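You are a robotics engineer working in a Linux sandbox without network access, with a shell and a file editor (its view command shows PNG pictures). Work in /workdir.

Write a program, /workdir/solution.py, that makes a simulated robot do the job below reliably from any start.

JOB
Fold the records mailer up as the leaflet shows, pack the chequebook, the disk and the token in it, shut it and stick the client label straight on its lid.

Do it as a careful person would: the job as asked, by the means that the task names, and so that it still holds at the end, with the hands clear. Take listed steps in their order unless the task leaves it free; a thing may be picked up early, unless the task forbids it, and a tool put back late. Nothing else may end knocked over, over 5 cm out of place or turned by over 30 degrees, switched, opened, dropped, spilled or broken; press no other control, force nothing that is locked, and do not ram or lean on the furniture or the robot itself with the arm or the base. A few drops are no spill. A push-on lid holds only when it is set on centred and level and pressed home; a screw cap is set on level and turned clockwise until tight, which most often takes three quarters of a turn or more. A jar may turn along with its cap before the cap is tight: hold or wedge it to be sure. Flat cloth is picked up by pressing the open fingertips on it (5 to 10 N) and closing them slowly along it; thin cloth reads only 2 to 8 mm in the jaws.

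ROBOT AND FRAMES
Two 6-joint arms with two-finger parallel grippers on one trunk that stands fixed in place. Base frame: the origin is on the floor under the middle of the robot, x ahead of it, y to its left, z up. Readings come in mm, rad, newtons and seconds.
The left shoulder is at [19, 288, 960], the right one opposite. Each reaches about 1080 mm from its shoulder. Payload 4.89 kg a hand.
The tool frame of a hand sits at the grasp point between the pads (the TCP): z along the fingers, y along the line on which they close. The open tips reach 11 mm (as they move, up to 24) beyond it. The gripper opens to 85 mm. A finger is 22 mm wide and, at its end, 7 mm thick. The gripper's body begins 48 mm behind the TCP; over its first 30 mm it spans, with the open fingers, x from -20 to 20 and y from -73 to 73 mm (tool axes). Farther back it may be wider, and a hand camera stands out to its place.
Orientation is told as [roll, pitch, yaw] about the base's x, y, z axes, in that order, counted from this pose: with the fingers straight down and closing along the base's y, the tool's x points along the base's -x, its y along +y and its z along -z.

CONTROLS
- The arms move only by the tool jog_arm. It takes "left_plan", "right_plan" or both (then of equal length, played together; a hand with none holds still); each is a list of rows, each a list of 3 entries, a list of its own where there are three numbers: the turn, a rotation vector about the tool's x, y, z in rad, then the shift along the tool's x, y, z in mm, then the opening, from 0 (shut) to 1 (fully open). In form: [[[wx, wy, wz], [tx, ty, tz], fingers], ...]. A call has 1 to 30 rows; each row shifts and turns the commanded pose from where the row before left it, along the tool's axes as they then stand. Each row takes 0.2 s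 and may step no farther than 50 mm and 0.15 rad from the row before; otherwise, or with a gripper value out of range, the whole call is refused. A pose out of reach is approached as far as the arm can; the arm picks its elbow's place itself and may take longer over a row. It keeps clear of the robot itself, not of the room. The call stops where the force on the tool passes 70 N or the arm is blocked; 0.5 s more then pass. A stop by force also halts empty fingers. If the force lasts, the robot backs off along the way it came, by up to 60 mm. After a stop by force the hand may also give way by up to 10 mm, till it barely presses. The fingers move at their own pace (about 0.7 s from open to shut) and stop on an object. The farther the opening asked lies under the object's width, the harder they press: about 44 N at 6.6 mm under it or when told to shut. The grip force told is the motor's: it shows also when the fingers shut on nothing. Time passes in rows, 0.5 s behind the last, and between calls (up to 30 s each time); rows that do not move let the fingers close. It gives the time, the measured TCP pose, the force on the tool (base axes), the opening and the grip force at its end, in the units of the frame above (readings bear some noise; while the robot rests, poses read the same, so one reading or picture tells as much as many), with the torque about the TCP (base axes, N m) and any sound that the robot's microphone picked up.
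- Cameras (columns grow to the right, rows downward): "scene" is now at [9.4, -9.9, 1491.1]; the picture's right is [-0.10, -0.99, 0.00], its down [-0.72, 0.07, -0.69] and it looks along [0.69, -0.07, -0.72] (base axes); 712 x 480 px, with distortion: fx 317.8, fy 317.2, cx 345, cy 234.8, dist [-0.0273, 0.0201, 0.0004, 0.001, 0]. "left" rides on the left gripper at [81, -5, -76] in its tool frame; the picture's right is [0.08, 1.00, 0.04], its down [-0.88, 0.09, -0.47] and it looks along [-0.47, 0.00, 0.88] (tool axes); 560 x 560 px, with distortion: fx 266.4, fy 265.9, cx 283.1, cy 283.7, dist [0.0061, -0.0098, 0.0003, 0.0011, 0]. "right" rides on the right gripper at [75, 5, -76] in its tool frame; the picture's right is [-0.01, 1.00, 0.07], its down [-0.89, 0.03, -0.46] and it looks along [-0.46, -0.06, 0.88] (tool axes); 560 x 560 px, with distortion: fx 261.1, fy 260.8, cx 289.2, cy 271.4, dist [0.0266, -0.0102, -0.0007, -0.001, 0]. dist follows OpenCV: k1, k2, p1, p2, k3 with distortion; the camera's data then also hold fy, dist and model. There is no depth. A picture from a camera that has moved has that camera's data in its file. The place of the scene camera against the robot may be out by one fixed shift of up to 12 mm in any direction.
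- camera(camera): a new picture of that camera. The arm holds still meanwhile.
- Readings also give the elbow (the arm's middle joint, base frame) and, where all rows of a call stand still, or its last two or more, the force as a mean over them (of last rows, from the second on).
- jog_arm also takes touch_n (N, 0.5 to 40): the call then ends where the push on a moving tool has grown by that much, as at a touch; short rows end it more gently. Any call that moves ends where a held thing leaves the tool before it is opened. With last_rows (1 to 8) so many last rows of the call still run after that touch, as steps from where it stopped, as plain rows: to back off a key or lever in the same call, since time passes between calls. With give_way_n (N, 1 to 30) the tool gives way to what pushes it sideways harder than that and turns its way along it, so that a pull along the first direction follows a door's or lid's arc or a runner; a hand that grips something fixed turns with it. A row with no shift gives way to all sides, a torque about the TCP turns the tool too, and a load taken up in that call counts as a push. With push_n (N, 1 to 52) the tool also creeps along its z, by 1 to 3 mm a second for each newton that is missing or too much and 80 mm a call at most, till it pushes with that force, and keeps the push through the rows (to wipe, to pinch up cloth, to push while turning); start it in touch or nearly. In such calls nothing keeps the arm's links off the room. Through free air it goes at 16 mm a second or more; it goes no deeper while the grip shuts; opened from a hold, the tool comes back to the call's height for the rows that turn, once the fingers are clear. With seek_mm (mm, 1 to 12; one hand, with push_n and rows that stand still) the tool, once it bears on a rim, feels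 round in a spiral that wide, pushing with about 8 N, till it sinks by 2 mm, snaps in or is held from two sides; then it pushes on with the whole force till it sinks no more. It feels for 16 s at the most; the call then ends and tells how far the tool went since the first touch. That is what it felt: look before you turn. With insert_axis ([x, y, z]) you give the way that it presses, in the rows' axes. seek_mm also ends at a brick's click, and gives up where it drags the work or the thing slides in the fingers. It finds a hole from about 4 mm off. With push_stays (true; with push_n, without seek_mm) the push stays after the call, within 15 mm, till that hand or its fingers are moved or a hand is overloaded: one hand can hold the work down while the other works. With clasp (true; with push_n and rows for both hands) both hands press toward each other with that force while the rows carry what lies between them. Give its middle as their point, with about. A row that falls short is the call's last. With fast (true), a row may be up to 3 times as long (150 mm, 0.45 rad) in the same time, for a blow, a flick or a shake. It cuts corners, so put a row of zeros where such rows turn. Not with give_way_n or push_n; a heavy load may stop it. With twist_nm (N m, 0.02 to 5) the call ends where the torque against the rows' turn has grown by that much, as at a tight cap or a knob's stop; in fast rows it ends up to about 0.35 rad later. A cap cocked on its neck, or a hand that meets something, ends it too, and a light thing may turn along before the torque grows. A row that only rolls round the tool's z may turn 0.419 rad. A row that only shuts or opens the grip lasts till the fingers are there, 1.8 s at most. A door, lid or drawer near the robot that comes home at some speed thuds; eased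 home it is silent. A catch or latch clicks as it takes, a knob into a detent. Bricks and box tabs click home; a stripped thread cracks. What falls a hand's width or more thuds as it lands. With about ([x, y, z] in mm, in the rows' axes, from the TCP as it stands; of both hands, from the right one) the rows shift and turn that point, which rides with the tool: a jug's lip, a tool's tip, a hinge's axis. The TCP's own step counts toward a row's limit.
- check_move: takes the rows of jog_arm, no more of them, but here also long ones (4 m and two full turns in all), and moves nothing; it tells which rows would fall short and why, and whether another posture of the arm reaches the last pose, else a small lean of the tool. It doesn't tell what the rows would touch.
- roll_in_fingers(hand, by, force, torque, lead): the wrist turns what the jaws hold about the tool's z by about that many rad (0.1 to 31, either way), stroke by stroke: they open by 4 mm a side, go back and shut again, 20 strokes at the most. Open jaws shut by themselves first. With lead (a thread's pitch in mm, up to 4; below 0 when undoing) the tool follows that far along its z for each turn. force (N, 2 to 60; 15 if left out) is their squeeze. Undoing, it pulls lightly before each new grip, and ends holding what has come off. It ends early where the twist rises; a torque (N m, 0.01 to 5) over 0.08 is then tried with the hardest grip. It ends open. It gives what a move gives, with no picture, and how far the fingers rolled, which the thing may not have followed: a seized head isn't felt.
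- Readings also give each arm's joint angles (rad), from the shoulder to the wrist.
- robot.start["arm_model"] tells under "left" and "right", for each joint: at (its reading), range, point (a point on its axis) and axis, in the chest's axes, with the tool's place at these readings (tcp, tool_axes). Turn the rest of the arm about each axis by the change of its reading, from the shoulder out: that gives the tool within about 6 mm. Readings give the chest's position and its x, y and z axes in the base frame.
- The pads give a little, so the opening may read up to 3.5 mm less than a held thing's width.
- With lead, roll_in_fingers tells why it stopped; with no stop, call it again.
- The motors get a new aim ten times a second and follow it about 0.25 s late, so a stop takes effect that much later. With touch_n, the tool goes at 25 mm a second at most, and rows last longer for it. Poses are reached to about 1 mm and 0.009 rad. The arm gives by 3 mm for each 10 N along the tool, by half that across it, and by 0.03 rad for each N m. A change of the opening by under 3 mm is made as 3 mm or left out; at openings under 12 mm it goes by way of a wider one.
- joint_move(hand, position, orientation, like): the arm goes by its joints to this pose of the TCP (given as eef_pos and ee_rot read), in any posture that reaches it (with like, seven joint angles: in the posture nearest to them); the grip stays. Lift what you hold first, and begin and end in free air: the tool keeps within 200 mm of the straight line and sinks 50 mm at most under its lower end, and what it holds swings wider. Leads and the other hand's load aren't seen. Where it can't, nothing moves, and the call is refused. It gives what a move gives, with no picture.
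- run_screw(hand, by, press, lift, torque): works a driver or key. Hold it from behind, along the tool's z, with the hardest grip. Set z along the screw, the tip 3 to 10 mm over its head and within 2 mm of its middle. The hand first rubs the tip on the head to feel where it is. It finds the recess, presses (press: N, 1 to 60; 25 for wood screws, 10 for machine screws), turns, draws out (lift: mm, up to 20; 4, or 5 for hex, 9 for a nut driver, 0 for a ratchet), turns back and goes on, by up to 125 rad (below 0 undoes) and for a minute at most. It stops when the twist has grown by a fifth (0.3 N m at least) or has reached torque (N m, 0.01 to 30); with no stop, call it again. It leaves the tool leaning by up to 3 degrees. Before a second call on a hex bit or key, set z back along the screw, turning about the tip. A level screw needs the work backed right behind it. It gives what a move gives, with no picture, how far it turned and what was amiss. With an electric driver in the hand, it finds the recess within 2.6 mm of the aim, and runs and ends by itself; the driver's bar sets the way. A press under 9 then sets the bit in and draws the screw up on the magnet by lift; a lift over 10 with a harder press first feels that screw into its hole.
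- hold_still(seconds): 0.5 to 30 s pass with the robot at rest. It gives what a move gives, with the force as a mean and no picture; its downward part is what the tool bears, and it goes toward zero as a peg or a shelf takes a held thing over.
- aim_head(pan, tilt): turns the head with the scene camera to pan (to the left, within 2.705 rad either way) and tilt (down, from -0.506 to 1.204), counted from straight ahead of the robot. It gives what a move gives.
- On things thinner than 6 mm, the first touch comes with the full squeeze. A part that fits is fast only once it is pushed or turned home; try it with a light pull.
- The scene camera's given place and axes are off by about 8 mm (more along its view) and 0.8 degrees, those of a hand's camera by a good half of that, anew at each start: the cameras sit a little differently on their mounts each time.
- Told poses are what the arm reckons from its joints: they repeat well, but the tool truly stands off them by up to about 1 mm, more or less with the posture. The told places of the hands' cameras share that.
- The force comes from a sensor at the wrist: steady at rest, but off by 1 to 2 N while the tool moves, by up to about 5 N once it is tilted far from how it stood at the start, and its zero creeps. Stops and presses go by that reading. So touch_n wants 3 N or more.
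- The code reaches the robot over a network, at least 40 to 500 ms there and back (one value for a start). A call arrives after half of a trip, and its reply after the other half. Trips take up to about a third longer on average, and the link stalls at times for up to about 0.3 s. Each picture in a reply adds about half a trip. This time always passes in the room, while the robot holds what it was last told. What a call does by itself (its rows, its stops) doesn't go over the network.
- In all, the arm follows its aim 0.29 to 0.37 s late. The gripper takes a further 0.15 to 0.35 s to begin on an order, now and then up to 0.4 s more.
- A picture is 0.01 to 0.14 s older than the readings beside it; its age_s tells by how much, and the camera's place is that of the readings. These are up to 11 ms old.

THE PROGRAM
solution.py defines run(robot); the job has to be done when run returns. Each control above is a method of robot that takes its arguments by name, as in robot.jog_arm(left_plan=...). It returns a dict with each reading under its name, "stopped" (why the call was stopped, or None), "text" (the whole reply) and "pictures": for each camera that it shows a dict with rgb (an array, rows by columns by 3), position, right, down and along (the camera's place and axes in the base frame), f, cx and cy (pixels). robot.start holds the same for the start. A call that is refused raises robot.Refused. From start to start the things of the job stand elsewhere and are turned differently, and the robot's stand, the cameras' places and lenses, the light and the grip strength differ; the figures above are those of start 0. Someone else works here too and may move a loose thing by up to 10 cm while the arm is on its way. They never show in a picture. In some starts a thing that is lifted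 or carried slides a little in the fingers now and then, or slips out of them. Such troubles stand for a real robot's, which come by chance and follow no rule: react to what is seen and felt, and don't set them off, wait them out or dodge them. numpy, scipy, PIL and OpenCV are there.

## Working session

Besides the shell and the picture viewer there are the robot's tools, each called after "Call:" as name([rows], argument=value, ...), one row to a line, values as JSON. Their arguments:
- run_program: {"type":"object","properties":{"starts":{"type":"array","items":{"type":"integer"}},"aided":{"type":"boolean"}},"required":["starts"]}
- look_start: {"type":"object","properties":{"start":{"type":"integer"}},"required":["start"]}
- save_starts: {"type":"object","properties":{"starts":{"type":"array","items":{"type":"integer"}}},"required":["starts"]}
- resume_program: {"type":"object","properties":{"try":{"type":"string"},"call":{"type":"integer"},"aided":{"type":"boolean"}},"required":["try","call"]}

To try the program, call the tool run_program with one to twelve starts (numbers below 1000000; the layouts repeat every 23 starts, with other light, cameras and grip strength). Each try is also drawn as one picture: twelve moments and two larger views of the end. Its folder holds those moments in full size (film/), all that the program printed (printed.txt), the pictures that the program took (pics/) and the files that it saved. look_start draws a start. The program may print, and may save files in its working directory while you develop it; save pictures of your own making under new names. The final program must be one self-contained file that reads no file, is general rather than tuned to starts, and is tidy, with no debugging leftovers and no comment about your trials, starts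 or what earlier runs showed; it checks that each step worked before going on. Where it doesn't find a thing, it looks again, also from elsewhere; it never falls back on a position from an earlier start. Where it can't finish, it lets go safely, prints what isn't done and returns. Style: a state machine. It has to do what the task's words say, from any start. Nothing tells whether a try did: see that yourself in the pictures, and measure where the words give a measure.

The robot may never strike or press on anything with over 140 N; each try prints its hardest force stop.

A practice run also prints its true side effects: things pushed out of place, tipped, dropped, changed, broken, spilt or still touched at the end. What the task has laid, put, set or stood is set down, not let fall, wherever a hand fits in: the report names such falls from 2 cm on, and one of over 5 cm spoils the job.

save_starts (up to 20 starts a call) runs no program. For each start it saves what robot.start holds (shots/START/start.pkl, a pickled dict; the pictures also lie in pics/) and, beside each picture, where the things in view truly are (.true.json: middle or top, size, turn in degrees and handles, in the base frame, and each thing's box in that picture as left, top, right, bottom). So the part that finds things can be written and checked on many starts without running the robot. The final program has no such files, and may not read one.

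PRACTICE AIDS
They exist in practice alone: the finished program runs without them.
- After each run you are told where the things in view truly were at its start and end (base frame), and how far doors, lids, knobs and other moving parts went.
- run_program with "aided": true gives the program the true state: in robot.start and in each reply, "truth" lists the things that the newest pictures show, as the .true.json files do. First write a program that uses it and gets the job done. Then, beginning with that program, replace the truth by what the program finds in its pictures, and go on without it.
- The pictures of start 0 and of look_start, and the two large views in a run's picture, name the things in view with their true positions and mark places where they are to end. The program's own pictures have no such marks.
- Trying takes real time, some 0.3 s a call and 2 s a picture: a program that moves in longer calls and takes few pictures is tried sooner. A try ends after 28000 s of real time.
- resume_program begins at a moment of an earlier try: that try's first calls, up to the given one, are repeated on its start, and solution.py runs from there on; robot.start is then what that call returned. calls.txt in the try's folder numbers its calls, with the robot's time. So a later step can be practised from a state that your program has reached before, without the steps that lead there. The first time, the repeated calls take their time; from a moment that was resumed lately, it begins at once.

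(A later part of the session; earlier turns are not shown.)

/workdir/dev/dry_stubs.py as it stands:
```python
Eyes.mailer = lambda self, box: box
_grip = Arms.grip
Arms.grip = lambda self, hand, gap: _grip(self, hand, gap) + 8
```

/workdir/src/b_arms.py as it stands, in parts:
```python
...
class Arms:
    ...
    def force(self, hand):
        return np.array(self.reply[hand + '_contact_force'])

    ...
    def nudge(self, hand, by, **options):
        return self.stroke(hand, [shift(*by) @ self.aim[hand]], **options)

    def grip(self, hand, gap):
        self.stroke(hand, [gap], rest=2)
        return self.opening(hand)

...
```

```bash
cd /workdir && cat src/d_eyes.py src/e_job.py
```

```text
class Eyes:
    def __init__(self, robot, arms):
        self.robot, self.arms = robot, arms
    def get(self, name):
        for c in (None, 'scene', 'right', 'left'):
            r = self.robot.camera(camera=c) if c else self.arms.reply
            if name in truth(r): return truth(r)[name]
        raise Trouble('not seen ' + name)
    def survey(self):
        L = self.get('client label'); M = flat_truth(self.robot.start)
        return level(*L['centre'][:2], M[2, 3], L['yaw']) @ shift(-246, -43, 0), M
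    def item(self, name):
        t = self.get(name)
        return level(*t['centre'][:2], t['centre'][2] - t['size'][2] / 2, t['yaw']), t['size']
    def mailer(self, box):
        m = self.get('records mailer')
        if np.linalg.norm(m['centre'][:2] - box[:2, 3]) < 1.2 and abs(m['yaw'] - yaw_of(box)) < 0.8: return box
        return level(*m['centre'][:2], box[2, 3], m['yaw'])


# ---------------------------------------------------------------- the job

ITEMS = ('chequebook', 'disk', 'token')
WORK_PLACE = level(-245, -30, 0, -45)      # on the desk pad, where both arms reach the mailer
PAD_THICKNESS = 4
WALL_REST = 85                             # where a well creased wall springs back to


class Job:
    """State machine: each state does one step, checks it and names the next state."""

    def __init__(self, robot):
        self.arms = Arms(robot)
        self.eyes = Eyes(robot, self.arms)
        self.pad = None
        self.box = None

    # ---- moves in the mailer's frame

    def placed(self, way):
        return [w if np.ndim(w) == 0 else self.box @ w for w in way]

    def stroke(self, hand, way, **options):
        return self.arms.stroke(hand, self.placed(way), **options)

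    def over(self, hand, goal, height, gap=None, then=()):
        """Rise to `height` over the pad, cross to `goal` (base frame) and come down on it."""
        def raised(T):
            return shift(0, 0, max(0, self.pad[2, 3] + height - T[2, 3])) @ T
        opening = [] if gap is None else [gap]
        self.arms.travel(hand, [raised(self.arms.pose(hand)), *opening, raised(goal), goal, *then])

    def reach(self, hand, goal, gap=0, height=130):
        self.over(hand, self.box @ goal, height, gap)

    def stand_by(self, hand):
        s = SIDE[hand]
        self.over(hand, self.pad @ WORK_PLACE @ tool((s * 260, -90, 190), (s * 15, 0), (s, -1, 0)), 200)

    def hold_base(self, hand, place, lean, camera, gap=0):
        self.reach(hand, touching((*place, 7), Z, lean, camera), gap)
        self.arms.press(hand, 32)

    # ---- states

    def survey(self):
        self.pad, self.box = self.eyes.survey()
        return 'clear_space'

    def grasp_pose(self, hand, item, gap):
        """Fingers straight down across the item, with the camera on the side toward the arm."""
        camera = item[:3, 0] * np.sign((self.arms.base[hand] - item[:2, 3]) @ item[:2, 0])
        return tool(item[:3, 3] + 4 * Z, camera=camera, gap=gap)

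    def pick(self, hand, name):
        item, size = self.eyes.item(name)
        for _ in range(5):
            self.over(hand, shift(0, 0, 40) @ self.grasp_pose(hand, item, size[1]), 100, size[1] + 18)
            before, (item, size) = item, self.eyes.item(name)
            if apart(before, item)[0] > 10:
                continue
            self.arms.travel(hand, [self.grasp_pose(hand, item, size[1])])
            if abs(self.arms.grip(hand, size[1] - 8) - size[1]) < 6:
                return item, size
            item, size = self.eyes.item(name)
        raise Trouble(f'the {name} is not in the hand')

    def set_down(self, hand):
        if not self.arms.feel_down(hand, 25):
            raise Trouble('nothing was felt under the thing in the hand')
        self.arms.grip(hand, self.arms.opening(hand) + 9)

    def clear_space(self):
        spots = [level(-545, -40, -4, 45), level(-520, -165, -4, 45), level(-430, -195, -4, 45)]
        for name, spot in zip(ITEMS, spots):
            hand = 'left'
            item, size = self.pick(hand, name)
            self.over(hand, shift(0, 0, 8) @ self.grasp_pose(hand, self.pad @ spot, size[1]), 80)
            self.set_down(hand)
        self.over('left', tool((420, 380, self.pad[2, 3] + 250)), 250)
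        return 'fetch_blank'

    def fetch_blank(self):
        """Take the blank between its two left slots, bring it near and break the long creases on the pad."""
        hand, arms = 'right', self.arms
        self.box = self.eyes.mailer(self.box)
        self.reach(hand, tool((-84, 0, 8), (33, 0), -X, 55, (-11, 0)), 55)
        arms.feel_down(hand, 14)
        arms.nudge(hand, -2.5 * Z)
        if abs(arms.grip(hand, 28) - 36.5) > 3:
            raise Trouble('the fingers missed the slots')
        held = inv(self.box) @ arms.pose(hand)
        held[1, 3] = 0
        arms.travel(hand, [shift(0, 0, 4) @ arms.pose(hand)])
        self.box = self.pad @ WORK_PLACE
        self.stroke(hand, [shift(0, 0, 4) @ held], rad=0.07)
        for y, angle in ((59, -45), (-59, 50)):
            tilts = [turn(X, angle * k, (0, y, 1.5)) for k in (0.25, 0.5, 0.75, 1, 0.75, 0.5, 0.25, 0)]
            self.stroke(hand, [shift(0, 0, 2) @ T @ held for T in tilts[:4]])
            self.stroke(hand, [shift(0, 0, 2) @ T @ held for T in tilts[4:]])
        self.stroke(hand, [held])
        arms.grip(hand, 55)
        self.stand_by(hand)
        return 'raise_back_wall'

    def wall_push(self, s, end, angle, lean, radius):
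        """The fingers of side `s` behind the front (end -1) or the back wall (end 1) at this angle."""
        along = np.array([0, end * cos(angle), sin(angle)])
        behind = np.array([0, end * sin(angle), -cos(angle)])
        give = np.interp(angle, (130, 145, 162), (0, 7, 13))
        return touching((s * 30, end * 59, 1.5 - give) + radius * along + 1.5 * behind, behind, (s * 20, lean), s * X)

    def raise_back_wall(self):
        self.box = self.eyes.mailer(self.box)
        hand = min(HANDS, key=lambda h: np.linalg.norm(apply(self.box, (SIDE[h] * 250, 280, 0))[:2] - self.arms.base[h]))
        s = SIDE[hand]

        def finger(x, y, z, out, back):
            return tool((s * x, y, z), (s * out, back), s * X)
        self.hold_base(OTHER[hand], (-s * 25, -38), (0, -38), -Y, 40)
        self.reach(hand, finger(100, 268, 28, 48, 0))
        self.stroke(hand, [finger(70, 268, 28, 48, 0), finger(70, 262, 65, 50, 0), finger(70, 238, 110, 50, 10),
                           finger(70, 208, 145, 50, 20), finger(70, 165, 178, 48, 28), finger(68, 112, 195, 42, 32),
                           finger(55, 80, 190, 25, 32)])
        self.stroke(hand, [finger(35, 80, 120, 20, 32), finger(30, 74, 70, 20, 32)])
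        arc = [self.wall_push(s, 1, a, np.interp(a, (90, 150), (32, 10)), 54) for a in range(90, 163, 9)]
        self.stroke(hand, arc, rest=2)
        self.stroke(hand, arc[::-1] + [finger(70, 95, 40, 35, 35), finger(170, 125, 40, 40, 25)])
        self.stand_by(hand)
        return 'raise_front_wall'

    def raise_front_wall(self):
        self.box = self.eyes.mailer(self.box)
        self.hold_base('right', (40, 24), (18, 0), -Y)
        self.reach('left', tool((-30, -142, 9), (-20, -45), -X), height=70)
        arc = [self.wall_push(-1, -1, a, np.interp(a, (70, 150), (-45, -10)), np.interp(a, (20, 90), (60, 54)))
               for a in range(18, 163, 9)]
        self.stroke('left', arc, rest=2)
        self.stroke('left', arc[:6:-1] + [tool((-30, -100, 45), (-20, -35), -X)])
        return 'raise_right_side'

    def ear_push(self, s, end, angle):
        up = np.array([0, end * cos(80), sin(80)])
        inward = np.array([0, -end * sin(80), cos(80)])
        along = s * X * cos(angle) + inward * sin(angle)
        behind = s * X * sin(angle) - inward * cos(angle)
        lean = (s * 42, np.interp(angle, (20, 110), (0, -22)) if end > 0 else 0)
        return touching((s * 87.5, end * 59, 1.5) + 22 * up + 40 * along + 1.5 * behind, behind, lean, s * X)

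    def on_front_wall(self, hand, angle, sunk=0):
        s = SIDE[hand]
        return shift(0, 0, -sunk) @ turn(X, 90 - angle, (0, -59, 1.5)) @ tool((s * 35, -59, 30), (s * 20, 0), s * X, 3)

    def fold_ears(self, hand):
        s = SIDE[hand]
        for end in (-1, 1):
            start = tool((s * 165, end * 122, 24), (s * 42, 0), s * X)
            self.reach(hand, start, height=0)
            self.stroke(hand, [shift(-s * 50, 0, 0) @ start] + [self.ear_push(s, end, a) for a in range(-40, 141, 20)], rest=1)
            self.stroke(hand, [self.ear_push(s, end, 110), self.ear_push(s, end, 80), tool((s * 165, end * 8, 30), (s * 42, 0), s * X)])

    def side_point(self, s, folds, radius):
        """A point on the back of an inner wall, and the normal there, with the side's three creases at `folds`."""
        angles = np.cumsum([*folds, -90])
        ways = np.column_stack([s * cos(angles), 0 * angles, sin(angles)])
        return np.array([s * 90.8, 0, 1.5]) + (69.2, 7.3, radius, 1.5) @ ways, ways[3]

    def side_push(self, s, folds, radius, lean, gap):
        """The upper finger behind the inner wall."""
        point, normal = self.side_point(s, folds, radius)
        edge = 7 if normal @ (-s * cos(lean), 0, sin(lean)) < 0 else 0
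        return tool(point, (s * lean, 0), -Y, gap, (0, s * (gap / 2 + edge)))

    def raise_side(self, hand):
        """Turn the ears in, tip the box for the fingers to get under its side, and raise that against the ears."""
        s, holder = SIDE[hand], OTHER[hand]
        self.stand_by(hand)
        self.box = self.eyes.mailer(self.box)
        self.reach(holder, self.on_front_wall(holder, WALL_REST), 30)
        self.arms.grip(holder, 0)
        self.stroke(holder, [self.on_front_wall(holder, 80, sunk=4)])
        self.fold_ears(hand)
        self.stroke(holder, [turn(Y, -s * 7, (-s * 91, 0, 0)) @ self.on_front_wall(holder, 80)])
        under = [tool((s * x, 0, z), (s * 48, 0), -Y) for x, z in ((255, 9), (226, 9), (222, 20))]
        self.reach(hand, under[0])
        self.stroke(hand, under)
        self.stroke(holder, [self.on_front_wall(holder, 80, sunk=4)])
        arc = [self.side_push(s, (a, 9, 9), 54, 48, 0) for a in range(16, 89, 12)]
        self.stroke(hand, arc)
        self.stroke(hand, arc[:0:-1] + [shift(s * 40, 0, 0) @ arc[1]], step=40)

    def raise_right_side(self):
        self.stand_by('left')
        self.raise_side('right')
        self.arms.nudge('left', 4 * Z)
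        self.arms.grip('left', 25)
        return 'raise_left_side'

    def raise_left_side(self):
        self.raise_side('left')
        return 'square_walls'

    def square_walls(self):
        """Pinch the left back ear and turn it down to the floor, which stands the back wall upright."""
        arms = self.arms

        def on_ear(wall):
            return turn(X, wall - 90, (0, 59, 1.5)) @ tool((-87.5, 32, 28), (0, -20), -Y, 3)
        self.reach('left', on_ear(71), 34, height=150)
        arms.grip('left', 0)
        self.stroke('left', [on_ear(80)])
        free = arms.force('left')[2]
        for wall in range(84, 106, 3):
            self.stroke('left', [on_ear(wall)])
            if arms.force('left')[2] > free + 3:
                break
        self.stroke('left', [shift(0, 0, -4) @ on_ear(wall - 5)])
        self.stroke('right', [self.on_front_wall('right', 90)])
        arms.grip('right', 25)
        return 'roll_right_wall'

    def roll_over(self, hand):
        """Lay the side over the ears, then shut the jaws on it with each fingertip staying at its place on the card."""
        s = SIDE[hand]
        self.reach(hand, shift(s * 40, 0, 0) @ self.side_push(s, (36, 0, 0), 56, 48, 80), 80, height=170)
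        self.stroke(hand, [self.side_push(s, (36, 0, 0), 56, 48, 80)]
                    + [self.side_push(s, (a, 9, 9), 56, np.interp(a, (50, 90), (48, 36)), 80) for a in range(42, 91, 12)])
        self.stroke(hand, [self.side_push(s, (90, a, 9), 56 - a / 20, 36, 80) for a in range(21, 82, 12)], step=10)
        way = []
        for a in range(3, 91, 3):
            inner, _ = self.side_point(s, (90, 90, a), 52 - a / 20)
            outer = np.array([s * 92.5, 0, 23.2])
            dx, _, dz = inner - outer
            gap = np.hypot(dx, dz)
            way += [max(gap, 12), tool((inner + outer) / 2, (np.degrees(np.arctan(-dz / dx)), 0), -Y, gap)]
        self.stroke(hand, way)
        return self.arms.grip(hand, 8.2)

    def press_tabs_home(self, hand):
        """The other hand presses on the rolled wall, and the jaws round it let it slip down."""
        s, other, arms = SIDE[hand], OTHER[hand], self.arms
        self.stroke(other, [touching((s * x, -42, z), Z, (-s * 52, -15), -Y) for x, z in ((50, 86), (88, 78))])
        arms.feel_down(other, 14)
        arms.nudge(other, -12 * Z, step=4)
        for _ in range(8):
            arms.nudge(other, -4 * Z, step=4)
            if arms.force(other)[2] > 42:
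                break
        arms.nudge(other, 40 * Z)
        arms.nudge(other, self.box[:3, :3] @ (-s * 50, 0, 0))

    def roll_right_wall(self):
        self.roll_over('right')
        return 'lock_right_wall'

    def lock_right_wall(self):
        arms = self.arms
        arms.nudge('left', 4 * Z)
        arms.grip('left', 25)
        self.reach('left', tool((0, -44, 100), (-52, -15), -Y), 0, 130)
        self.press_tabs_home('right')
        return 'roll_left_wall'

    def roll_left_wall(self):
        self.box = self.eyes.mailer(self.box)
        self.roll_over('left')
        return 'lock_left_wall'

    def lock_left_wall(self):
        arms = self.arms
        arms.grip('right', 25)
        self.reach('right', tool((0, -44, 100), (52, -15), -Y), 0, 130)
        self.press_tabs_home('left')
        arms.grip('left', 25)
        self.stand_by('left')
        return 'fold_lid'

    def fold_lid(self):
        return 'done'

    def run(self, state='survey'):
        while state != 'done':
            state = getattr(self, state)()


def run(robot):
    Job(robot).run()
```

```bash
cd /workdir && cat dev/mk.py dev/overlay.py dev/x1.py dev/dry.py; ls runs
```

```text
"""mk.py [from=RUN:state] [first=state] [stop=state] [x=extra.py] [final=1]"""
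import sys, glob, pickle, base64, re
def source(a):
    src = ''.join(open(f).read() for f in sorted(glob.glob('/workdir/src/[a-z]_*.py')))
    if a.get('final'): return src
    if 'x' in a: src += '\n' + open('/workdir/dev/' + a['x']).read()
    saved, call = '', 0
    if 'from' in a:
        run, st = a['from'].split(':'); f = glob.glob(f'/workdir/runs/{run}*/at_{st}.pkl'); f = sorted(f, key=len)[0]
        raw = open(f, 'rb').read(); saved = base64.b64encode(raw).decode(); call = pickle.loads(raw)['call']
        print('resume', f.split('/')[3], 'call', call)
    states = sorted((set(re.findall(r"return '(\w+)'", src)) | set(re.findall(r"^    '(\w+)': '", src, re.M)) | {'survey'}) & set(re.findall(r'def (\w+)\(self\)', src)))
    return src + f"\nSAVED = {saved!r}\nCALL0 = {call}\nSTOP = {a.get('stop')!r}\nFIRST = {a.get('first')!r}\nSTATES = {states}\nQUIET = {bool(a.get('quiet'))}\n" + open('/workdir/dev/overlay.py').read()
if __name__ == '__main__':
    open('/workdir/solution.py', 'w').write(source(dict(x.split('=') for x in sys.argv[1:])))


# ======== practice overlay
import pickle, base64, sys, traceback
np.set_printoptions(precision=1, suppress=True, linewidth=200)
SHORT = {'front wall': 'F', 'back wall': 'B', 'lid': 'Lid', 'tuck flap': 'Tk', 'left lid wing': 'LW', 'right lid wing': 'RW',
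         'left front ear': 'LFe', 'right front ear': 'RFe', 'left back ear': 'LBe', 'right back ear': 'RBe',
         'left outer wall': 'LO', 'left wall top': 'LT', 'left inner wall': 'LI', 'right outer wall': 'RO', 'right wall top': 'RT', 'right inner wall': 'RI'}
def truth(r): return {t['name']: t for t in r.get('truth', [])}
LOCAL = {'left front ear': (-114, -92), 'front wall': (0, -93.1), 'left wall top': (-163.5, 0), 'left outer wall': (-125.4, 0), 'left inner wall': (-200.7, 0),
         'right front ear': (114, -92), 'left lid wing': (-105, 185.6), 'right lid wing': (105, 185.6), 'left back ear': (-114, 92.2), 'right back ear': (114, 92.2),
         'right outer wall': (125.4, 0), 'back wall': (0, 93.7), 'tuck flap': (0, 273.7), 'lid': (0, 185.6), 'right wall top': (163.5, 0), 'right inner wall': (200.7, 0)}
def flat_truth(r):
    d = truth(r); m = d['records mailer']
    A = [(0, 0)]; B = [m['centre'][:2]]
    for k, v in LOCAL.items():
        t = d.get('records mailer ' + k)
        if t and abs(t['centre'][2] - m['centre'][2]) < 3: A.append(v); B.append(t['centre'][:2])
    A = np.array(A, float); B = np.array(B, float)
    a = (A - A.mean(0)) @ [1, 1j]; c = (B - B.mean(0)) @ [1, 1j]
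    yaw = np.degrees(np.angle((c * a.conj()).sum())) if len(A) > 2 else m['yaw']
    z = (m['foot_top_z'][0] + m['centre'][2] - 1.5 + m['foot_top_z'][1] - 3) / 3
    return level(*(B.mean(0) - turn(Z, yaw)[:2, :2] @ A.mean(0)), z, yaw)
STD = ('time_s', 'left_', 'right_', 'chest', 'head', 'left joints', 'right joints', 'stopped')
class Spy:
    def __init__(s, robot):
        s.r = robot; s.start = dict(robot.start); s.Refused = robot.Refused; s.n = CALL0; s.job = None; s.ang = {}; s.m = None
    def __getattr__(s, name):
        def call(**kw):
            r = getattr(s.r, name)(**kw); s.n += 1
            if name == 'jog_arm' and not QUIET: s.log(r, [h for h in HANDS if h + '_plan' in kw][0])
            return r
        return call
    def log(s, r, h):
        f = sys._getframe(); names = []
        while f:
            if isinstance(f.f_locals.get('self'), Job) and f.f_code.co_name not in ('stroke', 'run', 'over', 'reach'): names.append(f'{f.f_code.co_name[:9]}:{f.f_lineno - f.f_code.co_firstlineno}')
            f = f.f_back
        M = s.job.box if s.job.box is not None else np.eye(4)
        T = pose(Rotation.from_euler('xyz', r[h + '_ee_rot']).as_matrix() @ np.diag([-1., 1, -1]), r[h + '_eef_pos'])
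        tip = apply(inv(M) @ T, (0, 0, tip_reach(min(85, r[h + '_finger_gap'])))); F = M[:3, :3].T @ r[h + '_contact_force']
        d = truth(r); o = []
        m = d.get('records mailer')
        if m:
            q = apply(inv(M), m['centre']) - (0, 0, 1.5); t = f"M({q[0]:.0f},{q[1]:.0f},{q[2]:.0f} y{wrap(m['yaw'] - yaw_of(M)):.0f} t{m['tilt']})".replace('-0', '0')
            if t != s.m: o.append(t); s.m = t
        for k, v in SHORT.items():
            t = d.get('records mailer ' + k)
            if t and abs(t['now'] - s.ang.get(v, 0)) > 1.2: s.ang[v] = t['now']; o.append(f"{v}={t['now']:.0f}")
        if 'heard' in r['text'] and not hasattr(s, 'told'): s.told = print([k for k in r if not k.startswith(STD)], r.get('heard'))
        ex = [l for l in r['text'].split('\n') if l and not l.startswith(STD)]
        print(s.n, names[0] if names else '', h[0].upper(), '%.0f,%.0f,%.0f' % tuple(tip), 'F%.0f,%.0f,%.0f' % tuple(F.round() + 0), 'g%.1f' % r[h + '_finger_gap'], *o, (r['stopped'] or '')[18:60], *[e[:90] for e in ex])
def run(robot):
    spy = Spy(robot); state = 'survey'
    if SAVED:
        d = pickle.loads(base64.b64decode(SAVED)); spy.start.update(d['start'])
        job = Job.__new__(Job); job.arms = Arms.__new__(Arms); job.eyes = Eyes.__new__(Eyes)
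        job.__dict__.update(d['job']); job.arms.__dict__.update(d['arms']); job.eyes.__dict__.update(d['eyes'])
        job.arms.__dict__.setdefault('pressing', set()); job.arms.__dict__.setdefault('carrying', set())
        job.arms.robot = job.eyes.robot = spy; job.eyes.arms = job.arms; state = FIRST or d['state']
    else:
        job = Job(spy)
    spy.job = job
    keep = lambda o, *no: {k: v for k, v in o.items() if k not in no}
    class Stop(BaseException): pass
    def wrapped(name, fn):
        def go():
            print(f"== {name} call {spy.n} t={job.arms.reply['time_s']:.0f}")
            if not QUIET:
                a = keep(job.arms.__dict__, 'robot'); a['reply'] = keep(a['reply'], 'pictures')
                pickle.dump(dict(state=name, call=spy.n, start=keep(spy.start, 'pictures', 'truth'), job={k: v for k, v in keep(job.__dict__, 'arms', 'eyes').items() if not callable(v)},
                                 arms=a, eyes=keep(job.eyes.__dict__, 'robot', 'arms', 'shots')), open(f'at_{name}.pkl', 'wb'))
            if name == STOP: raise Stop
            return fn()
        return go
    for name in STATES: setattr(job, name, wrapped(name, getattr(job, name)))
    try: job.run(state)
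    except Stop: pass
    except Trouble as e: print('TROUBLE', e)
    print('END', ' '.join(f'{k}={v:.0f}' for k, v in spy.ang.items()))
def x1(self):
    a = self.arms
    def show():
        d = truth(a.robot.camera(camera='right'))
        print('   ', ' '.join(f"{v}={d['records mailer '+k]['now']}" for k, v in SHORT.items() if 'records mailer '+k in d))
    def on_ear(wall):
        return turn(X, wall - 90, (0, 59, 1.5)) @ tool((-87.5, 32, 28), (0, -20), -Y, 3)
    a.nudge('right', -4 * Z)
    self.stroke('left', [on_ear(98)])
    a.grip('left', 25)
    self.reach('left', tool((20, -100, 55), (-20, -45), -X), 0, 150)
    for ang in (80, 92, 98, 104):
        self.stroke('left', [touching((40, -60.5 + (ang - 90) * 0.9, 53), -Y, (-20, -45), -X)])
    self.stroke('left', [tool((20, -90, 60), (-20, -45), -X), tool((20, -80, 95), (-30, -35), -X), tool((50, -44, 92), (-52, -15), -Y), touching((88, -42, 78), Z, (-52, -15), -Y)])
    show()
    a.feel_down('left', 12)
    for _ in range(4): a.nudge('left', -5 * Z)
    show()
    a.grip('right', 12.5)
    a.grip('right', 9)
    show()
    a.nudge('left', 35 * Z)
    a.grip('right', 30)
    show()
    return 'done'
Job.x1 = x1
"""Dry run on kinematics alone: reach, joint limits, wrist height, arm-to-arm distance."""
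import sys, json, pickle, io, contextlib
sys.path.insert(0, '/workdir/dev'); import mk
exec(mk.source({'quiet': 1})); Rot = Rotation
exec(open('/workdir/dev/kin.py').read())
def segd(A, B):
    a = np.concatenate([np.linspace(p, q, 8) for p, q in zip(A, A[1:])]); b = np.concatenate([np.linspace(p, q, 8) for p, q in zip(B, B[1:])])
    return np.linalg.norm(a[:, None] - b, axis=2).min()
class Fake:
    Refused = KeyError
    def __init__(s, n):
        s.start = pickle.load(open(f'/workdir/shots/{n}/start.pkl', 'rb')); d = {}
        for c in ('scene', 'left', 'right'):
            for t in json.load(open(f'/workdir/shots/{n}/pics/000_{c}.true.json'))['things']: d[t['name']] = t
        s.start['truth'] = list(d.values()); s.r = dict(s.start, stopped=None); s.z = d['records mailer']['foot_top_z'][0]
        s.k = {h: Kin(s.start['arm_model'][h], s.start['chest position']) for h in HANDS}
        s.q = {h: np.array(s.start[h + '_joint angles'])[Kin.IDX] for h in HANDS}
        s.T = {h: Arms(s).pose(h) for h in HANDS}; s.worst = {}
    def note(s, key, v):
        f = sys._getframe(); names = []
        while f:
            if isinstance(f.f_locals.get('self'), Job) and f.f_code.co_name not in ('stroke', 'run', 'over', 'reach'): names.append(f'{f.f_code.co_name}:{f.f_lineno - f.f_code.co_firstlineno}')
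            f = f.f_back
        k = (key, '<'.join(names[:2])); s.worst[k] = min(v, s.worst.get(k, 1e9))
    def chain(s, h):
        F, pts, axs = s.k[h].fk(s.q[h]); return [pts[2], pts[3], pts[4], apply(F, (0, 0, -242)), apply(F, (0, 0, -110))]
    def jog_arm(s, **kw):
        for h in HANDS:
            for w, t, g in kw.get(h + '_plan', []):
                assert np.linalg.norm(w) <= 0.15 and np.linalg.norm(t) <= 50 and 0 <= g <= 1
                if 'touch_n' in kw: t = np.array(t) * 0.4
                s.T[h] = s.T[h] @ pose(Rot.from_rotvec(w).as_matrix(), t); s.r[h + '_finger_gap'] = g * 85
                if np.linalg.norm(t) + np.linalg.norm(w) == 0: continue
                q, ok = s.k[h].ik(s.T[h], s.q[h], 25); jump = np.abs(q - s.q[h]).max(); s.q[h] = q
                if not ok: s.note('IKFAIL ' + h, -round(apart(s.k[h].fk(q)[0], s.T[h])[0]))
                if apart(s.k[h].fk(q)[0], s.T[h])[0] > 10: raise Trouble('ik')
                elif q[2] < 0.3: s.note('stretch ' + h, round(q[2], 2))
                m = np.minimum(q - s.k[h].rng[:, 0], s.k[h].rng[:, 1] - q); m[2] = 2.86 - q[2]
                if m.min() < 0.2: s.note(f'limit{m.argmin()} ' + h, round(m.min(), 2))
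                if jump > 0.45: s.note('jump ' + h, -round(jump, 2))
                c = s.chain(h); low = min(p[2] for p in c[:4]) - s.z
                if low < 100: s.note('low ' + h, round(low))
                d = segd(c, s.chain(OTHER[h]))
                if d < 150: s.note('near', round(d))
            s.r[h + '_eef_pos'] = s.T[h][:3, 3].tolist(); s.r[h + '_ee_rot'] = Rot.from_matrix(s.T[h][:3, :3] @ np.diag([-1., 1, -1])).as_euler('xyz').tolist()
        return dict(s.r, stopped='touch' if 'touch_n' in kw else None)
    def camera(s, **kw): return s.r
    aim_head = hold_still = camera
exec(open('/workdir/dev/dry_stubs.py').read())
def one(n):
    f = Fake(n)
    with contextlib.redirect_stdout(io.StringIO()) as o: run(f)
    if 'TROUBLE' in o.getvalue() or 'Not done' in o.getvalue(): print(n, [l for l in o.getvalue().split('\n') if 'TROUBLE' in l or 'Not done' in l][0][:80], end='; ')
    return f.worst
if __name__ == '__main__':
    from multiprocessing import Pool
    ns = [int(a) for a in sys.argv[1:]] or range(23); res = {}
    for n, w in zip(ns, Pool(2).map(one, ns)):
        for k, v in w.items(): res.setdefault(k, []).append((v, n))
    print()
    for k, v in list(res.items())[:25]: print(*k, len(v), 'starts; worst', ' '.join(f'{a}@{n}' for a, n in sorted(v)[:3]))
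002_start0
004_start0
005_start12
006_start12
007_start12
008_start12
009_start12
010_start12
011_start12
012_start12
013_start1
013_start12
013_start22
013_start3
014_start12
015_start12
016_start12
017_start0
018_start0
019_start0
020_start0
021_start0
022_start0
023_start0
024_start0
025_start0
026_start0
027_start0
028_start0
029_start0
030_start0
031_start0
032_start0
033_start0
```

```bash
cd /workdir && ls runs/033_start0 runs/033_start0/film runs/032_start0; cat runs/032_start0/printed.txt | cut -c1-200; cat runs/033_start0/printed.txt | cut -c1-200
```

```text
runs/032_start0:
at_fold_lid.pkl
at_lock_left_wall.pkl
at_lock_right_wall.pkl
at_roll_left_wall.pkl
at_roll_right_wall.pkl
at_square_walls.pkl
calls.txt
film
film.png
printed.txt
solution.py

runs/033_start0:
at_fold_lid.pkl
at_lock_left_wall.pkl
at_lock_right_wall.pkl
at_roll_left_wall.pkl
calls.txt
film
film.png
printed.txt
solution.py

runs/033_start0/film:
00_221s.png
01_233s.png
02_233s.png
03_246s.png
04_260s.png
05_260s.png
06_274s.png
07_274s.png
08_289s.png
09_305s.png
10_305s.png
11_320s.png
== square_walls call 87 t=223
88 square_wa:6 L -87,42,37 F0,-1,1 g34.8 M(0,0,1 y0 t0) F=80 B=66 Lid=-16 LFe=73 RFe=69 LBe=80 LO=39 LT=1 LI=1 RO=32 
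89 square_wa:7 L -88,42,36 F-2,1,1 g3.1 LBe=90 
90 square_wa:8 L -88,37,32 F-2,2,1 g2.9 M(0,0,0 y0 t0) B=75 RBe=70 
91 square_wa:11 L -88,35,31 F-2,0,1 g2.9 M(1,0,1 y0 t0) B=79 
92 square_wa:11 L -88,34,29 F-2,1,0 g3.1 M(1,0,0 y0 t0) B=82 RBe=72 
93 square_wa:11 L -88,32,28 F-2,1,0 g2.9 B=85 RBe=77 LO=38 
94 square_wa:11 L -88,30,27 F0,1,0 g2.9 B=88 LFe=72 RBe=81 LO=36 
95 square_wa:11 L -88,29,25 F-2,0,3 g2.9 B=91 RBe=86 
96 square_wa:11 L -88,28,25 F-3,2,5 g2.9 M(1,0,1 y0 t1) B=92 RBe=88 LO=34 
97 square_wa:14 L -88,30,26 F-2,-2,6 g2.9 M(1,0,0 y0 t0) B=90 LFe=71 RBe=84 
98 square_wa:15 R 35,-59,30 F4,-3,12 g2.9 F=90 LFe=85 RFe=84 
99 square_wa:16 R 36,-60,30 F-1,-1,0 g24.8 F=84 LFe=77 RFe=75 
== roll_right_wall call 99 t=241
100 roll_over:3 R 269,1,36 F-1,-1,0 g80.4 
101 roll_over:3 R 270,0,43 F-1,-1,-1 g80.4 
102 roll_over:4 R 112,-0,105 F0,0,0 g80.8 LFe=70 RFe=88 RBe=89 RO=85 RT=17 RI=7 
103 roll_over:6 R 64,0,51 F1,-1,2 g80.8 M(0,0,0 y0 t0) RFe=97 RO=90 RT=71 RI=18 
104 roll_over:14 R 86,0,24 F-3,1,3 g14.4 M(0,-1,0 y-1 t0) RFe=90 RT=61 RI=113 
105 roll_over:15 R 88,0,24 F2,0,3 g9.2 LFe=72 RI=119 
== lock_right_wall call 105 t=262
106 lock_righ:2 R 88,0,24 F2,-3,12 g9.6 
107 lock_righ:3 L -88,30,26 F0,-1,0 g2.9 
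108 lock_righ:4 L -88,30,26 F1,-2,0 g24.8 LBe=84 
109 lock_righ:5 L 31,-99,56 F2,-1,0 g0.0 M(0,-1,0 y0 t0) F=82 
110 lock_righ:6 L 45,-62,53 F-1,-12,1 g0.0 M(0,3,0 y-1 t0) F=91 LFe=87 RT=62 RI=118 
111 lock_righ:7 L 21,-79,101 F2,-1,-1 g0.0 M(0,2,0 y-1 t0) 
112 press_tab:3 L 89,-41,84 F4,-1,-1 g0.0 
113 press_tab:4 L 89,-41,78 F5,0,0 g0.0 left hand): the force on the tool changed 
114 press_tab:5 L 89,-41,76 F3,-2,32 g0.0 RT=66 RI=114 
115 press_tab:6 R 87,2,24 F-2,0,0 g12.8 B=83 RT=69 RI=108 
116 press_tab:7 L 89,-41,76 F3,-3,39 g0.0 
117 press_tab:8 L 90,-40,94 F4,0,-2 g0.0 M(1,1,0 y0 t0) RT=67 
118 press_tab:9 L 40,-41,96 F4,0,-2 g0.0 
119 lock_righ:9 R 87,2,24 F0,0,0 g9.2 M(0,1,0 y0 t0) RI=113 
== roll_left_wall call 119 t=291
120 roll_over:3 L -271,-0,43 F4,0,-1 g80.4 
121 roll_over:4 L -113,0,104 F3,-1,-1 g80.8 LFe=89 LBe=89 LO=85 LT=16 LI=7 
122 roll_over:6 L -65,1,51 F1,0,0 g80.8 LBe=90 LO=90 LT=73 LI=16 
123 roll_over:14 L -86,0,25 F1,-1,4 g14.8 M(-1,1,0 y0 t0) LI=100 
124 roll_over:15 L -88,0,26 F-3,-2,7 g9.2 M(0,1,0 y0 t0) LT=70 LI=110 
== lock_left_wall call 124 t=310
125 lock_left:2 R 88,2,24 F-1,2,1 g25.2 M(0,2,0 y0 t0) RT=60 RI=109 
126 lock_left:3 R 12,-38,113 F0,-1,0 g0.0 M(1,2,0 y0 t0) RFe=87 LT=72 LI=108 RI=71 left hand): the held thing left the tool; 
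127 lock_left:3 R -0,-44,101 F0,-1,1 g0.0 RBe=81 
128 press_tab:3 R -88,-42,84 F0,-1,0 g0.0 
129 press_tab:4 R -88,-42,78 F-1,-1,1 g0.0 right hand): the force on the tool changed
130 press_tab:5 R -87,-42,75 F1,-7,40 g0.0 LT=84 LI=96  heard: click, click
131 press_tab:6 L -88,-0,23 F1,-1,0 g12.0 M(1,2,1 y0 t0) B=87 RBe=84 LT=95 LI=86 
132 press_tab:7 R -88,-42,74 F-1,-7,47 g0.0 M(1,2,0 y0 t0) 
133 press_tab:8 R -89,-42,94 F0,-1,0 g0.0 LT=94 
134 press_tab:9 R -39,-42,96 F0,-1,0 g0.0 
135 lock_left:5 L -87,1,23 F0,-1,0 g24.8 
136 stand_by:2 L -256,-94,190 F2,0,0 g24.8 
== fold_lid call 136 t=334
END F=91 B=87 Lid=-16 LFe=89 RFe=87 LBe=90 LO=90 LT=94 LI=86 RO=90 RBe=84 RT=60 RI=71
== lock_right_wall call 105 t=262
106 lock_righ:2 L -88,30,26 F0,-1,0 g2.9 M(0,-1,0 y-1 t0) B=90 LFe=73 RFe=90 LBe=91 RBe=90 LO=34 RO=90 RT=60 RI=119 
107 lock_righ:3 L -88,30,26 F1,-1,0 g24.8 M(0,-1,0 y0 t0) LBe=84 
108 lock_righ:4 L 1,-44,100 F5,0,-1 g0.0 F=82 Lid=-16 
109 press_tab:3 L 89,-41,84 F5,0,-1 g0.0 
110 press_tab:4 L 89,-41,79 F5,0,0 g0.0 left hand): the force on the tool changed 
111 press_tab:5 L 89,-41,78 F4,-2,19 g0.0 
112 press_tab:7 L 89,-41,77 F4,-2,26 g0.0 
113 press_tab:7 L 90,-41,77 F5,-2,31 g0.0 RT=62 RI=118 
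114 press_tab:7 L 89,-41,76 F5,-3,38 g0.0 RT=65 RI=115 
115 press_tab:7 L 90,-41,76 F3,-4,45 g0.0 RT=67 RI=113 
116 press_tab:10 L 88,-41,91 F5,-1,-1 g0.0 M(0,-2,1 y0 t0) 
117 press_tab:11 L 39,-41,91 F4,0,-2 g0.0 
== roll_left_wall call 117 t=279
118 roll_over:3 L -271,0,42 F3,0,-2 g80.4 M(0,0,1 y0 t0) 
119 roll_over:4 L -112,0,104 F2,0,-1 g80.8 M(0,0,0 y0 t0) LBe=89 LO=86 LT=16 LI=7 
120 roll_over:6 L -65,1,50 F2,0,0 g80.8 LFe=90 LO=90 LT=74 LI=16 
121 roll_over:14 L -87,1,25 F-2,-1,6 g15.1 M(-1,0,0 y0 t0) LT=73 LI=100 
122 roll_over:15 L -88,1,25 F-4,-1,5 g9.6 M(1,1,0 y0 t0) LT=74 LI=106 
== lock_left_wall call 122 t=300
123 lock_left:2 R 87,2,25 F-1,0,1 g25.6 RT=60 RI=108 
124 lock_left:3 R -0,-44,100 F-1,-1,1 g0.0 M(2,0,0 y0 t0) F=85 B=87 RFe=82 LT=76 LI=104 RI=71 
125 press_tab:3 R -88,-42,84 F0,-1,0 g0.0 
126 press_tab:4 R -88,-42,78 F-1,-1,1 g0.0 LT=79 LI=101 right hand): the force on the tool changed
127 press_tab:5 R -87,-42,75 F0,-5,24 g0.0 F=87  heard: click, click
128 press_tab:7 R -88,-42,75 F1,-7,31 g0.0 RFe=84 LT=82 LI=98 
129 press_tab:7 R -88,-42,75 F1,-7,41 g0.0 M(2,1,0 y0 t0) LT=84 LI=96 
130 press_tab:7 R -88,-42,75 F1,-8,49 g0.0 LT=86 LI=94 
131 press_tab:10 R -88,-42,94 F0,-1,-1 g0.0 M(2,0,1 y0 t0) 
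132 press_tab:11 R -38,-42,94 F-1,-1,0 g0.0 
133 lock_left:5 L -86,1,25 F0,-1,0 g25.2 M(2,1,0 y0 t0) 
134 stand_by:2 L -257,-92,190 F2,-1,0 g25.2 
== fold_lid call 134 t=320
END B=87 LFe=90 RFe=84 LBe=89 RBe=90 LO=90 RO=90 RT=60 RI=71 F=87 Lid=-16 LT=86 LI=94
```

View /workdir/start0/pics/000_scene.png

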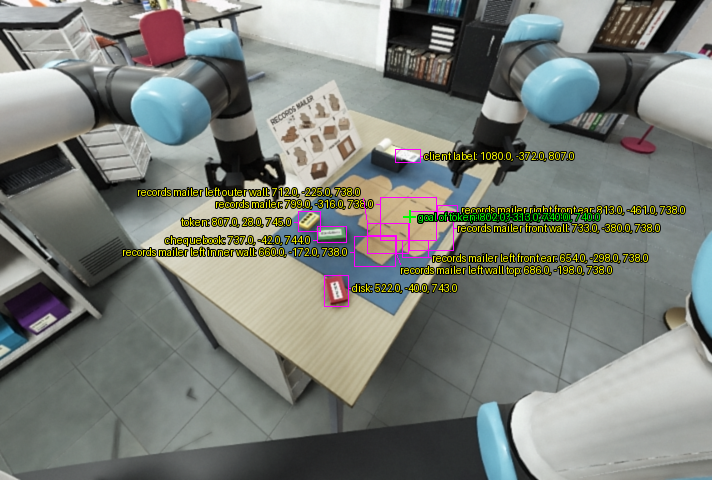

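```bash
cd /workdir && python - <<'E'
s=open('src/e_job.py').read()
s=s.replace("way += [max(gap, 12),","way += [max(gap, 14),").replace("return self.arms.grip(hand, 8.2)","return self.arms.grip(hand, 10.2)")
s=s.replace("arms.nudge(other, -12 * Z, step=4)\n        for _ in range(8):","arms.nudge(other, -6 * Z, step=4)\n        for _ in range(8):")
s=s.replace("if arms.force(other)[2] > 42:","if arms.force(other)[2] > 42 or 'click' in arms.reply['text']:")
open('src/e_job.py','w').write(s)
E
python dev/mk.py from=032:roll_right_wall
```

```text
resume 032_start0 call 99
```

Call:
resume_program(try="032_start0", call=99, aided=true)

```text
start 0: the program ran to its end; ended at 322 s after 38 calls; force stops 0; side effects: none; picture: runs/034_start0/film.png
truly, at the start (base frame, mm): records mailer middle [799.0, -316.0, 738.0], turned -46.0 degrees; chequebook middle [737.0, -42.0, 744.0], turned 91.0 degrees; records mailer inside top [802.0, -313.0, 740.0], turned -46.0 degrees; disk middle [522.0, -40.0, 743.0], turned 8.0 degrees; token middle [807.0, 28.0, 745.0], turned 142.0 degrees; client label middle [1080.0, -372.0, 807.0], turned -40.0 degrees; records mailer left front ear middle [654.0, -298.0, 738.0], turned to -0.0 degrees (shut 90.0, open 0.0); records mailer front wall middle [733.0, -380.0, 738.0], turned to 0.0 degrees (shut 90.0, open 0.0); records mailer left wall top middle [686.0, -198.0, 738.0], turned to -0.0 degrees (shut 90.0, open 0.0); records mailer left outer wall middle [712.0, -225.0, 738.0], turned to -0.0 degrees (shut 90.0, open 0.0); records mailer left inner wall middle [660.0, -172.0, 738.0], turned to -0.0 degrees (shut 90.0, open 0.0); records mailer right front ear middle [813.0, -461.0, 738.0],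 turned to -0.0 degrees (shut 90.0, open 0.0)
truly, at the end (base frame, mm): records mailer middle [655.0, -112.0, 738.0], turned -86.0 degrees; chequebook middle [420.0, 73.0, 740.0], turned -176.0 degrees; records mailer inside top [659.0, -112.0, 740.0], turned -86.0 degrees; disk middle [359.0, -39.0, 740.0], turned 6.0 degrees; token middle [409.0, -120.0, 741.0], turned -175.0 degrees; client label middle [1080.0, -372.0, 807.0], turned -40.0 degrees; records mailer front wall middle [596.0, -116.0, 773.0], turned to 89.2 degrees (shut 90.0, open 0.0); records mailer left wall top middle [649.0, -25.0, 807.0], turned to 94.8 degrees (shut 90.0, open 0.0); records mailer left front ear middle [616.0, -27.0, 772.0], turned to 89.5 degrees (shut 90.0, open 0.0); records mailer left inner wall middle [649.0, -28.0, 773.0], turned to 85.3 degrees (shut 90.0, open 0.0); records mailer left outer wall middle [649.0, -21.0, 773.0], turned to 89.6 degrees (shut 90.0, open 0.0); records mailer lid middle [731.0, -107.0, 863.0], turned to -15.4 degrees (shut 90.0, open 0.0); records mailer right wall top middle [661.0, -200.0, 808.0], turned to 78.7 degrees (shut 90.0, open 0.0); records mailer left back ear middle [682.0, -22.0, 772.0], turned to 89.5 degrees (shut 90.0, open 0.0); records mailer back wall middle [714.0, -108.0, 773.0], turned to 89.2 degrees (shut 90.0, open 0.0); records mailer right front ear middle [628.0, -202.0, 772.0], turned to 89.5 degrees (shut 90.0, open 0.0)
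truly, parts that move: records mailer left front ear turns from 90 (shut) to 0 (open) degrees: -0 at the start, -0 to 90 on the way, 89.5 at the end; records mailer front wall turns from 90 (shut) to 0 (open) degrees: 0 at the start, 0 to 90 on the way, 89.2 at the end; records mailer left wall top turns from 90 (shut) to 0 (open) degrees: -0 at the start, -0 to 97.1 on the way, 94.8 at the end; records mailer left outer wall turns from 90 (shut) to 0 (open) degrees: -0 at the start, -0 to 90.3 on the way, 89.6 at the end; records mailer left inner wall turns from 90 (shut) to 0 (open) degrees: -0 at the start, -0 to 98.6 on the way, 85.3 at the end; records mailer right front ear turns from 90 (shut) to 0 (open) degrees: -0 at the start, -0 to 97.5 on the way, 89.5 at the end; records mailer right outer wall turns from 90 (shut) to 0 (open) degrees: 31.9 at the start, 31.2 to 90.4 on the way, 89.7 at the end; records mailer right back ear turns from 90 (shut) to 0 (open) degrees: 70.1 at the start, 70.1 to 90 on the way, 89.5 at the end
271,-0,43 F-1,-1,-1 g80.4 
102 roll_over:4 R 112,1,103 F0,-1,0 g80.8 LFe=70 RFe=88 RBe=89 RO=84 RT=19 RI=7 
103 roll_over:6 R 65,1,50 F1,-1,2 g80.8 M(0,0,0 y0 t0) RFe=98 RO=90 RT=71 RI=20 
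104 roll_over:14 R 86,1,23 F-4,-1,3 g15.6 M(1,-1,0 y0 t0) RFe=90 RT=60 RI=113 
105 roll_over:15 R 89,0,22 F2,1,1 g9.6 M(1,-1,0 y-1 t0) LFe=72 RI=120 
== lock_right_wall call 105 t=262
106 lock_righ:2 L -88,30,26 F1,-1,0 g2.9 M(1,-1,1 y-1 t0) 
107 lock_righ:3 L -87,30,26 F1,-1,0 g24.8 M(0,-1,0 y-1 t0) LBe=84 
108 lock_righ:4 L -1,-45,99 F5,0,-1 g0.0 F=82 Lid=-16 
109 press_tab:3 L 88,-42,85 F5,0,-1 g0.0 M(0,-1,0 y0 t0) 
110 press_tab:4 L 88,-43,80 F5,0,-1 g0.0 left hand): the force on the tool changed 
111 press_tab:5 L 88,-42,79 F4,-1,9 g0.0 RT=61 RI=119 
112 press_tab:7 L 88,-43,78 F4,-1,14 g0.0 RT=63 RI=117 
113 press_tab:7 L 89,-43,77 F5,-1,21 g0.0 RT=66 RI=114 
114 press_tab:7 L 88,-42,76 F6,-2,27 g0.0 RT=69 RI=111 
115 press_tab:7 L 88,-42,76 F5,-2,33 g0.0 F=83 RT=74 RI=106 
116 press_tab:7 L 88,-42,75 F3,-3,39 g0.0 LFe=74 RT=80 RI=100  heard: click, click
117 press_tab:10 L 87,-43,94 F5,0,-1 g0.0 F=86 LFe=79 
118 press_tab:11 L 37,-43,95 F4,0,-2 g0.0 
== roll_left_wall call 118 t=280
119 roll_over:3 L -271,0,44 F3,0,-1 g80.4 
120 roll_over:4 L -111,-0,103 F2,0,-1 g80.8 M(1,-1,0 y0 t0) LBe=89 LO=86 LT=16 LI=7 
121 roll_over:6 L -64,-0,50 F2,-1,-1 g80.8 M(1,-2,0 y0 t0) LFe=90 LO=90 LT=76 LI=13 
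122 roll_over:14 L -83,1,25 F6,0,4 g23.6 M(-1,-2,0 y0 t0) LT=97 LI=65 
123 roll_over:15 L -85,1,25 F2,0,6 g20.8 M(-2,-2,0 y0 t0) LO=89 LT=87 LI=79 
== lock_left_wall call 123 t=299
124 lock_left:2 R 86,-0,23 F0,0,0 g25.2 LT=81 LI=88 
125 lock_left:3 R 2,-44,100 F0,-1,0 g0.0 F=88 LT=79 LI=91 
126 press_tab:3 R -86,-42,83 F0,-1,0 g0.0 M(1,-1,0 y0 t0) LT=81 LI=99 left hand): the held thing left the tool;  heard: click, click
127 press_tab:3 R -88,-42,85 F0,-2,0 g0.0 
128 press_tab:4 R -88,-42,78 F0,-1,2 g0.0 right hand): the force on the tool changed
129 press_tab:5 R -88,-42,77 F0,-3,11 g0.0 
130 press_tab:7 R -88,-42,75 F0,-4,17 g0.0 F=89 LT=91 LI=89 
131 press_tab:7 R -88,-42,75 F1,-5,24 g0.0 LT=95 LI=85 
132 press_tab:7 R -88,-42,75 F1,-6,34 g0.0 
133 press_tab:7 R -88,-42,74 F1,-7,45 g0.0 
134 press_tab:10 R -88,-42,96 F0,-1,0 g0.0 
135 press_tab:11 R -38,-42,96 F-1,-1,-1 g0.0 
136 lock_left:5 L -87,0,24 F0,-1,0 g25.2 
137 stand_by:2 L -257,-94,189 F2,0,0 g25.2 
== fold_lid call 137 t=322
END F=89 B=90 LFe=90 LBe=89 LO=89 LI=85 RFe=90 RBe=89 RO=90 RT=80 RI=100 Lid=-16 LT=95
```

```bash
cd /workdir && python - <<'E'
import json
d=json.load(open('shots/0/pics/000_scene.true.json'))
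print([k for k in d])
for k,v in d.items():
    if k!='things': print(k, str(v)[:600])
for t in d['things'][:8]: print(t)
import numpy as np
for n in range(23):
    d={t['name']:t for t in json.load(open(f'shots/{n}/pics/000_scene.true.json'))['things']}
    print(n,[ (d[k]['size'] if k in d else None) for k in ('chequebook','disk','token','records mailer inside','client label')])
E
```

```text
['time_s', 'things']
time_s 0.0
{'name': 'records mailer', 'centre': [799.0, -316.0, 738.0], 'size': [181.0, 118.0, 3.0], 'yaw': -46.0, 'tilt': 0, 'foot_top_z': [737.0, 740.0], 'box': [380, 197, 436, 240]}
{'name': 'chequebook', 'centre': [737.0, -42.0, 744.0], 'size': [92.0, 53.0, 15.0], 'yaw': 91.0, 'tilt': 0, 'foot_top_z': [737.0, 752.0], 'box': [317, 226, 346, 242]}
{'name': 'records mailer inside', 'top': [802.0, -313.0, 740.0], 'size': [137.0, 91.0], 'yaw': -46.0}
{'name': 'disk', 'centre': [522.0, -40.0, 743.0], 'size': [82.0, 50.0, 15.0], 'yaw': 8.0, 'tilt': 3, 'foot_top_z': [733.0, 753.0], 'box': [324, 275, 348, 306]}
{'name': 'token', 'centre': [807.0, 28.0, 745.0], 'size': [70.0, 42.0, 16.0], 'yaw': 142.0, 'tilt': 0, 'foot_top_z': [737.0, 753.0], 'box': [298, 211, 320, 231]}
{'name': 'client label', 'centre': [1080.0, -372.0, 807.0], 'size': [60.0, 80.0, 0.0], 'yaw': -40.0, 'tilt': 0, 'foot_top_z': [807.0, 808.0], 'box': [395, 149, 420, 162]}
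{'name': 'records mailer left front ear', 'centre': [654.0, -298.0, 738.0], 'handles': [[643.0, -281.0, 738.0]], 'moves': 'turns', 'axis': [0.72, 0.7, 0.0], 'pivot': [671.0, -318.0, 738.0], 'now': -0.0, 'shut_open': [90.0, 0.0], 'box': [402, 240, 428, 257]}
{'name': 'records mailer front wall', 'centre': [733.0, -380.0, 738.0], 'moves': 'turns', 'axis': [-0.7, 0.72, 0.0], 'pivot': [757.0, -357.0, 738.0], 'now': 0.0, 'shut_open': [90.0, 0.0], 'box': [409, 211, 453, 250]}
0 [[92.0, 53.0, 15.0], [82.0, 50.0, 15.0], [70.0, 42.0, 16.0], [137.0, 91.0], [60.0, 80.0, 0.0]]
1 [[91.0, 53.0, 15.0], [88.0, 54.0, 16.0], [70.0, 42.0, 16.0], [137.0, 91.0], [60.0, 80.0, 0.0]]
2 [[89.0, 52.0, 15.0], [89.0, 54.0, 15.0], [70.0, 42.0, 16.0], [137.0, 91.0], [60.0, 80.0, 0.0]]
3 [[94.0, 54.0, 15.0], [90.0, 55.0, 17.0], [70.0, 42.0, 16.0], [137.0, 91.0], [60.0, 80.0, 0.0]]
4 [[90.0, 52.0, 16.0], [87.0, 53.0, 17.0], [70.0, 42.0, 16.0], [137.0, 91.0], [60.0, 80.0, 0.0]]
5 [[88.0, 51.0, 15.0], [85.0, 52.0, 15.0], [70.0, 42.0, 16.0], [137.0, 91.0], [60.0, 80.0, 0.0]]
6 [[91.0, 53.0, 15.0], [91.0, 56.0, 16.0], [70.0, 42.0, 16.0], [137.0, 91.0], [60.0, 80.0, 0.0]]
7 [[93.0, 54.0, 15.0], [90.0, 55.0, 15.0], [70.0, 42.0, 16.0], [137.0, 91.0], [60.0, 80.0, 0.0]]
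8 [[91.0, 53.0, 15.0], [83.0, 51.0, 16.0], [70.0, 42.0, 16.0], [137.0, 91.0], [60.0, 80.0, 0.0]]
9 [[93.0, 54.0, 15.0], [85.0, 52.0, 16.0], [70.0, 42.0, 16.0], [137.0, 91.0], [60.0, 80.0, 0.0]]
10 [[90.0, 52.0, 15.0], [84.0, 51.0, 15.0], [70.0, 42.0, 16.0], [137.0, 91.0], [60.0, 80.0, 0.0]]
11 [[89.0, 52.0, 15.0], [90.0, 55.0, 16.0], [70.0, 42.0, 16.0], [137.0, 91.0], [60.0, 80.0, 0.0]]
12 [[88.0, 51.0, 16.0], [91.0, 56.0, 15.0], [70.0, 42.0, 16.0], [137.0, 91.0], [60.0, 80.0, 0.0]]
13 [[89.0, 51.0, 15.0], [86.0, 53.0, 17.0], [70.0, 42.0, 16.0], [137.0, 91.0], [60.0, 80.0, 0.0]]
14 [[91.0, 52.0, 15.0], [85.0, 52.0, 17.0], [70.0, 42.0, 16.0], [137.0, 91.0], [60.0, 80.0, 0.0]]
15 [[89.0, 52.0, 15.0], [84.0, 51.0, 15.0], [70.0, 42.0, 16.0], [137.0, 91.0], [60.0, 80.0, 0.0]]
16 [[94.0, 54.0, 15.0], [89.0, 54.0, 16.0], [70.0, 42.0, 16.0], [137.0, 91.0], [60.0, 80.0, 0.0]]
17 [[93.0, 54.0, 15.0], [83.0, 50.0, 17.0], [70.0, 42.0, 16.0], [137.0, 91.0], [60.0, 80.0, 0.0]]
18 [[90.0, 52.0, 16.0], [81.0, 49.0, 17.0], [70.0, 42.0, 16.0], [137.0, 91.0], [60.0, 80.0, 0.0]]
19 [[88.0, 51.0, 15.0], [89.0, 54.0, 16.0], [70.0, 42.0, 16.0], [137.0, 91.0], [60.0, 80.0, 0.0]]
20 [[88.0, 51.0, 16.0], [82.0, 50.0, 16.0], [70.0, 42.0, 16.0], [137.0, 91.0], [60.0, 80.0, 0.0]]
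21 [[94.0, 55.0, 16.0], [91.0, 56.0, 15.0], [70.0, 42.0, 16.0], [137.0, 91.0], [60.0, 80.0, 0.0]]
22 [[89.0, 51.0, 15.0], [85.0, 52.0, 17.0], [70.0, 42.0, 16.0], [137.0, 91.0], [60.0, 80.0, 0.0]]
```

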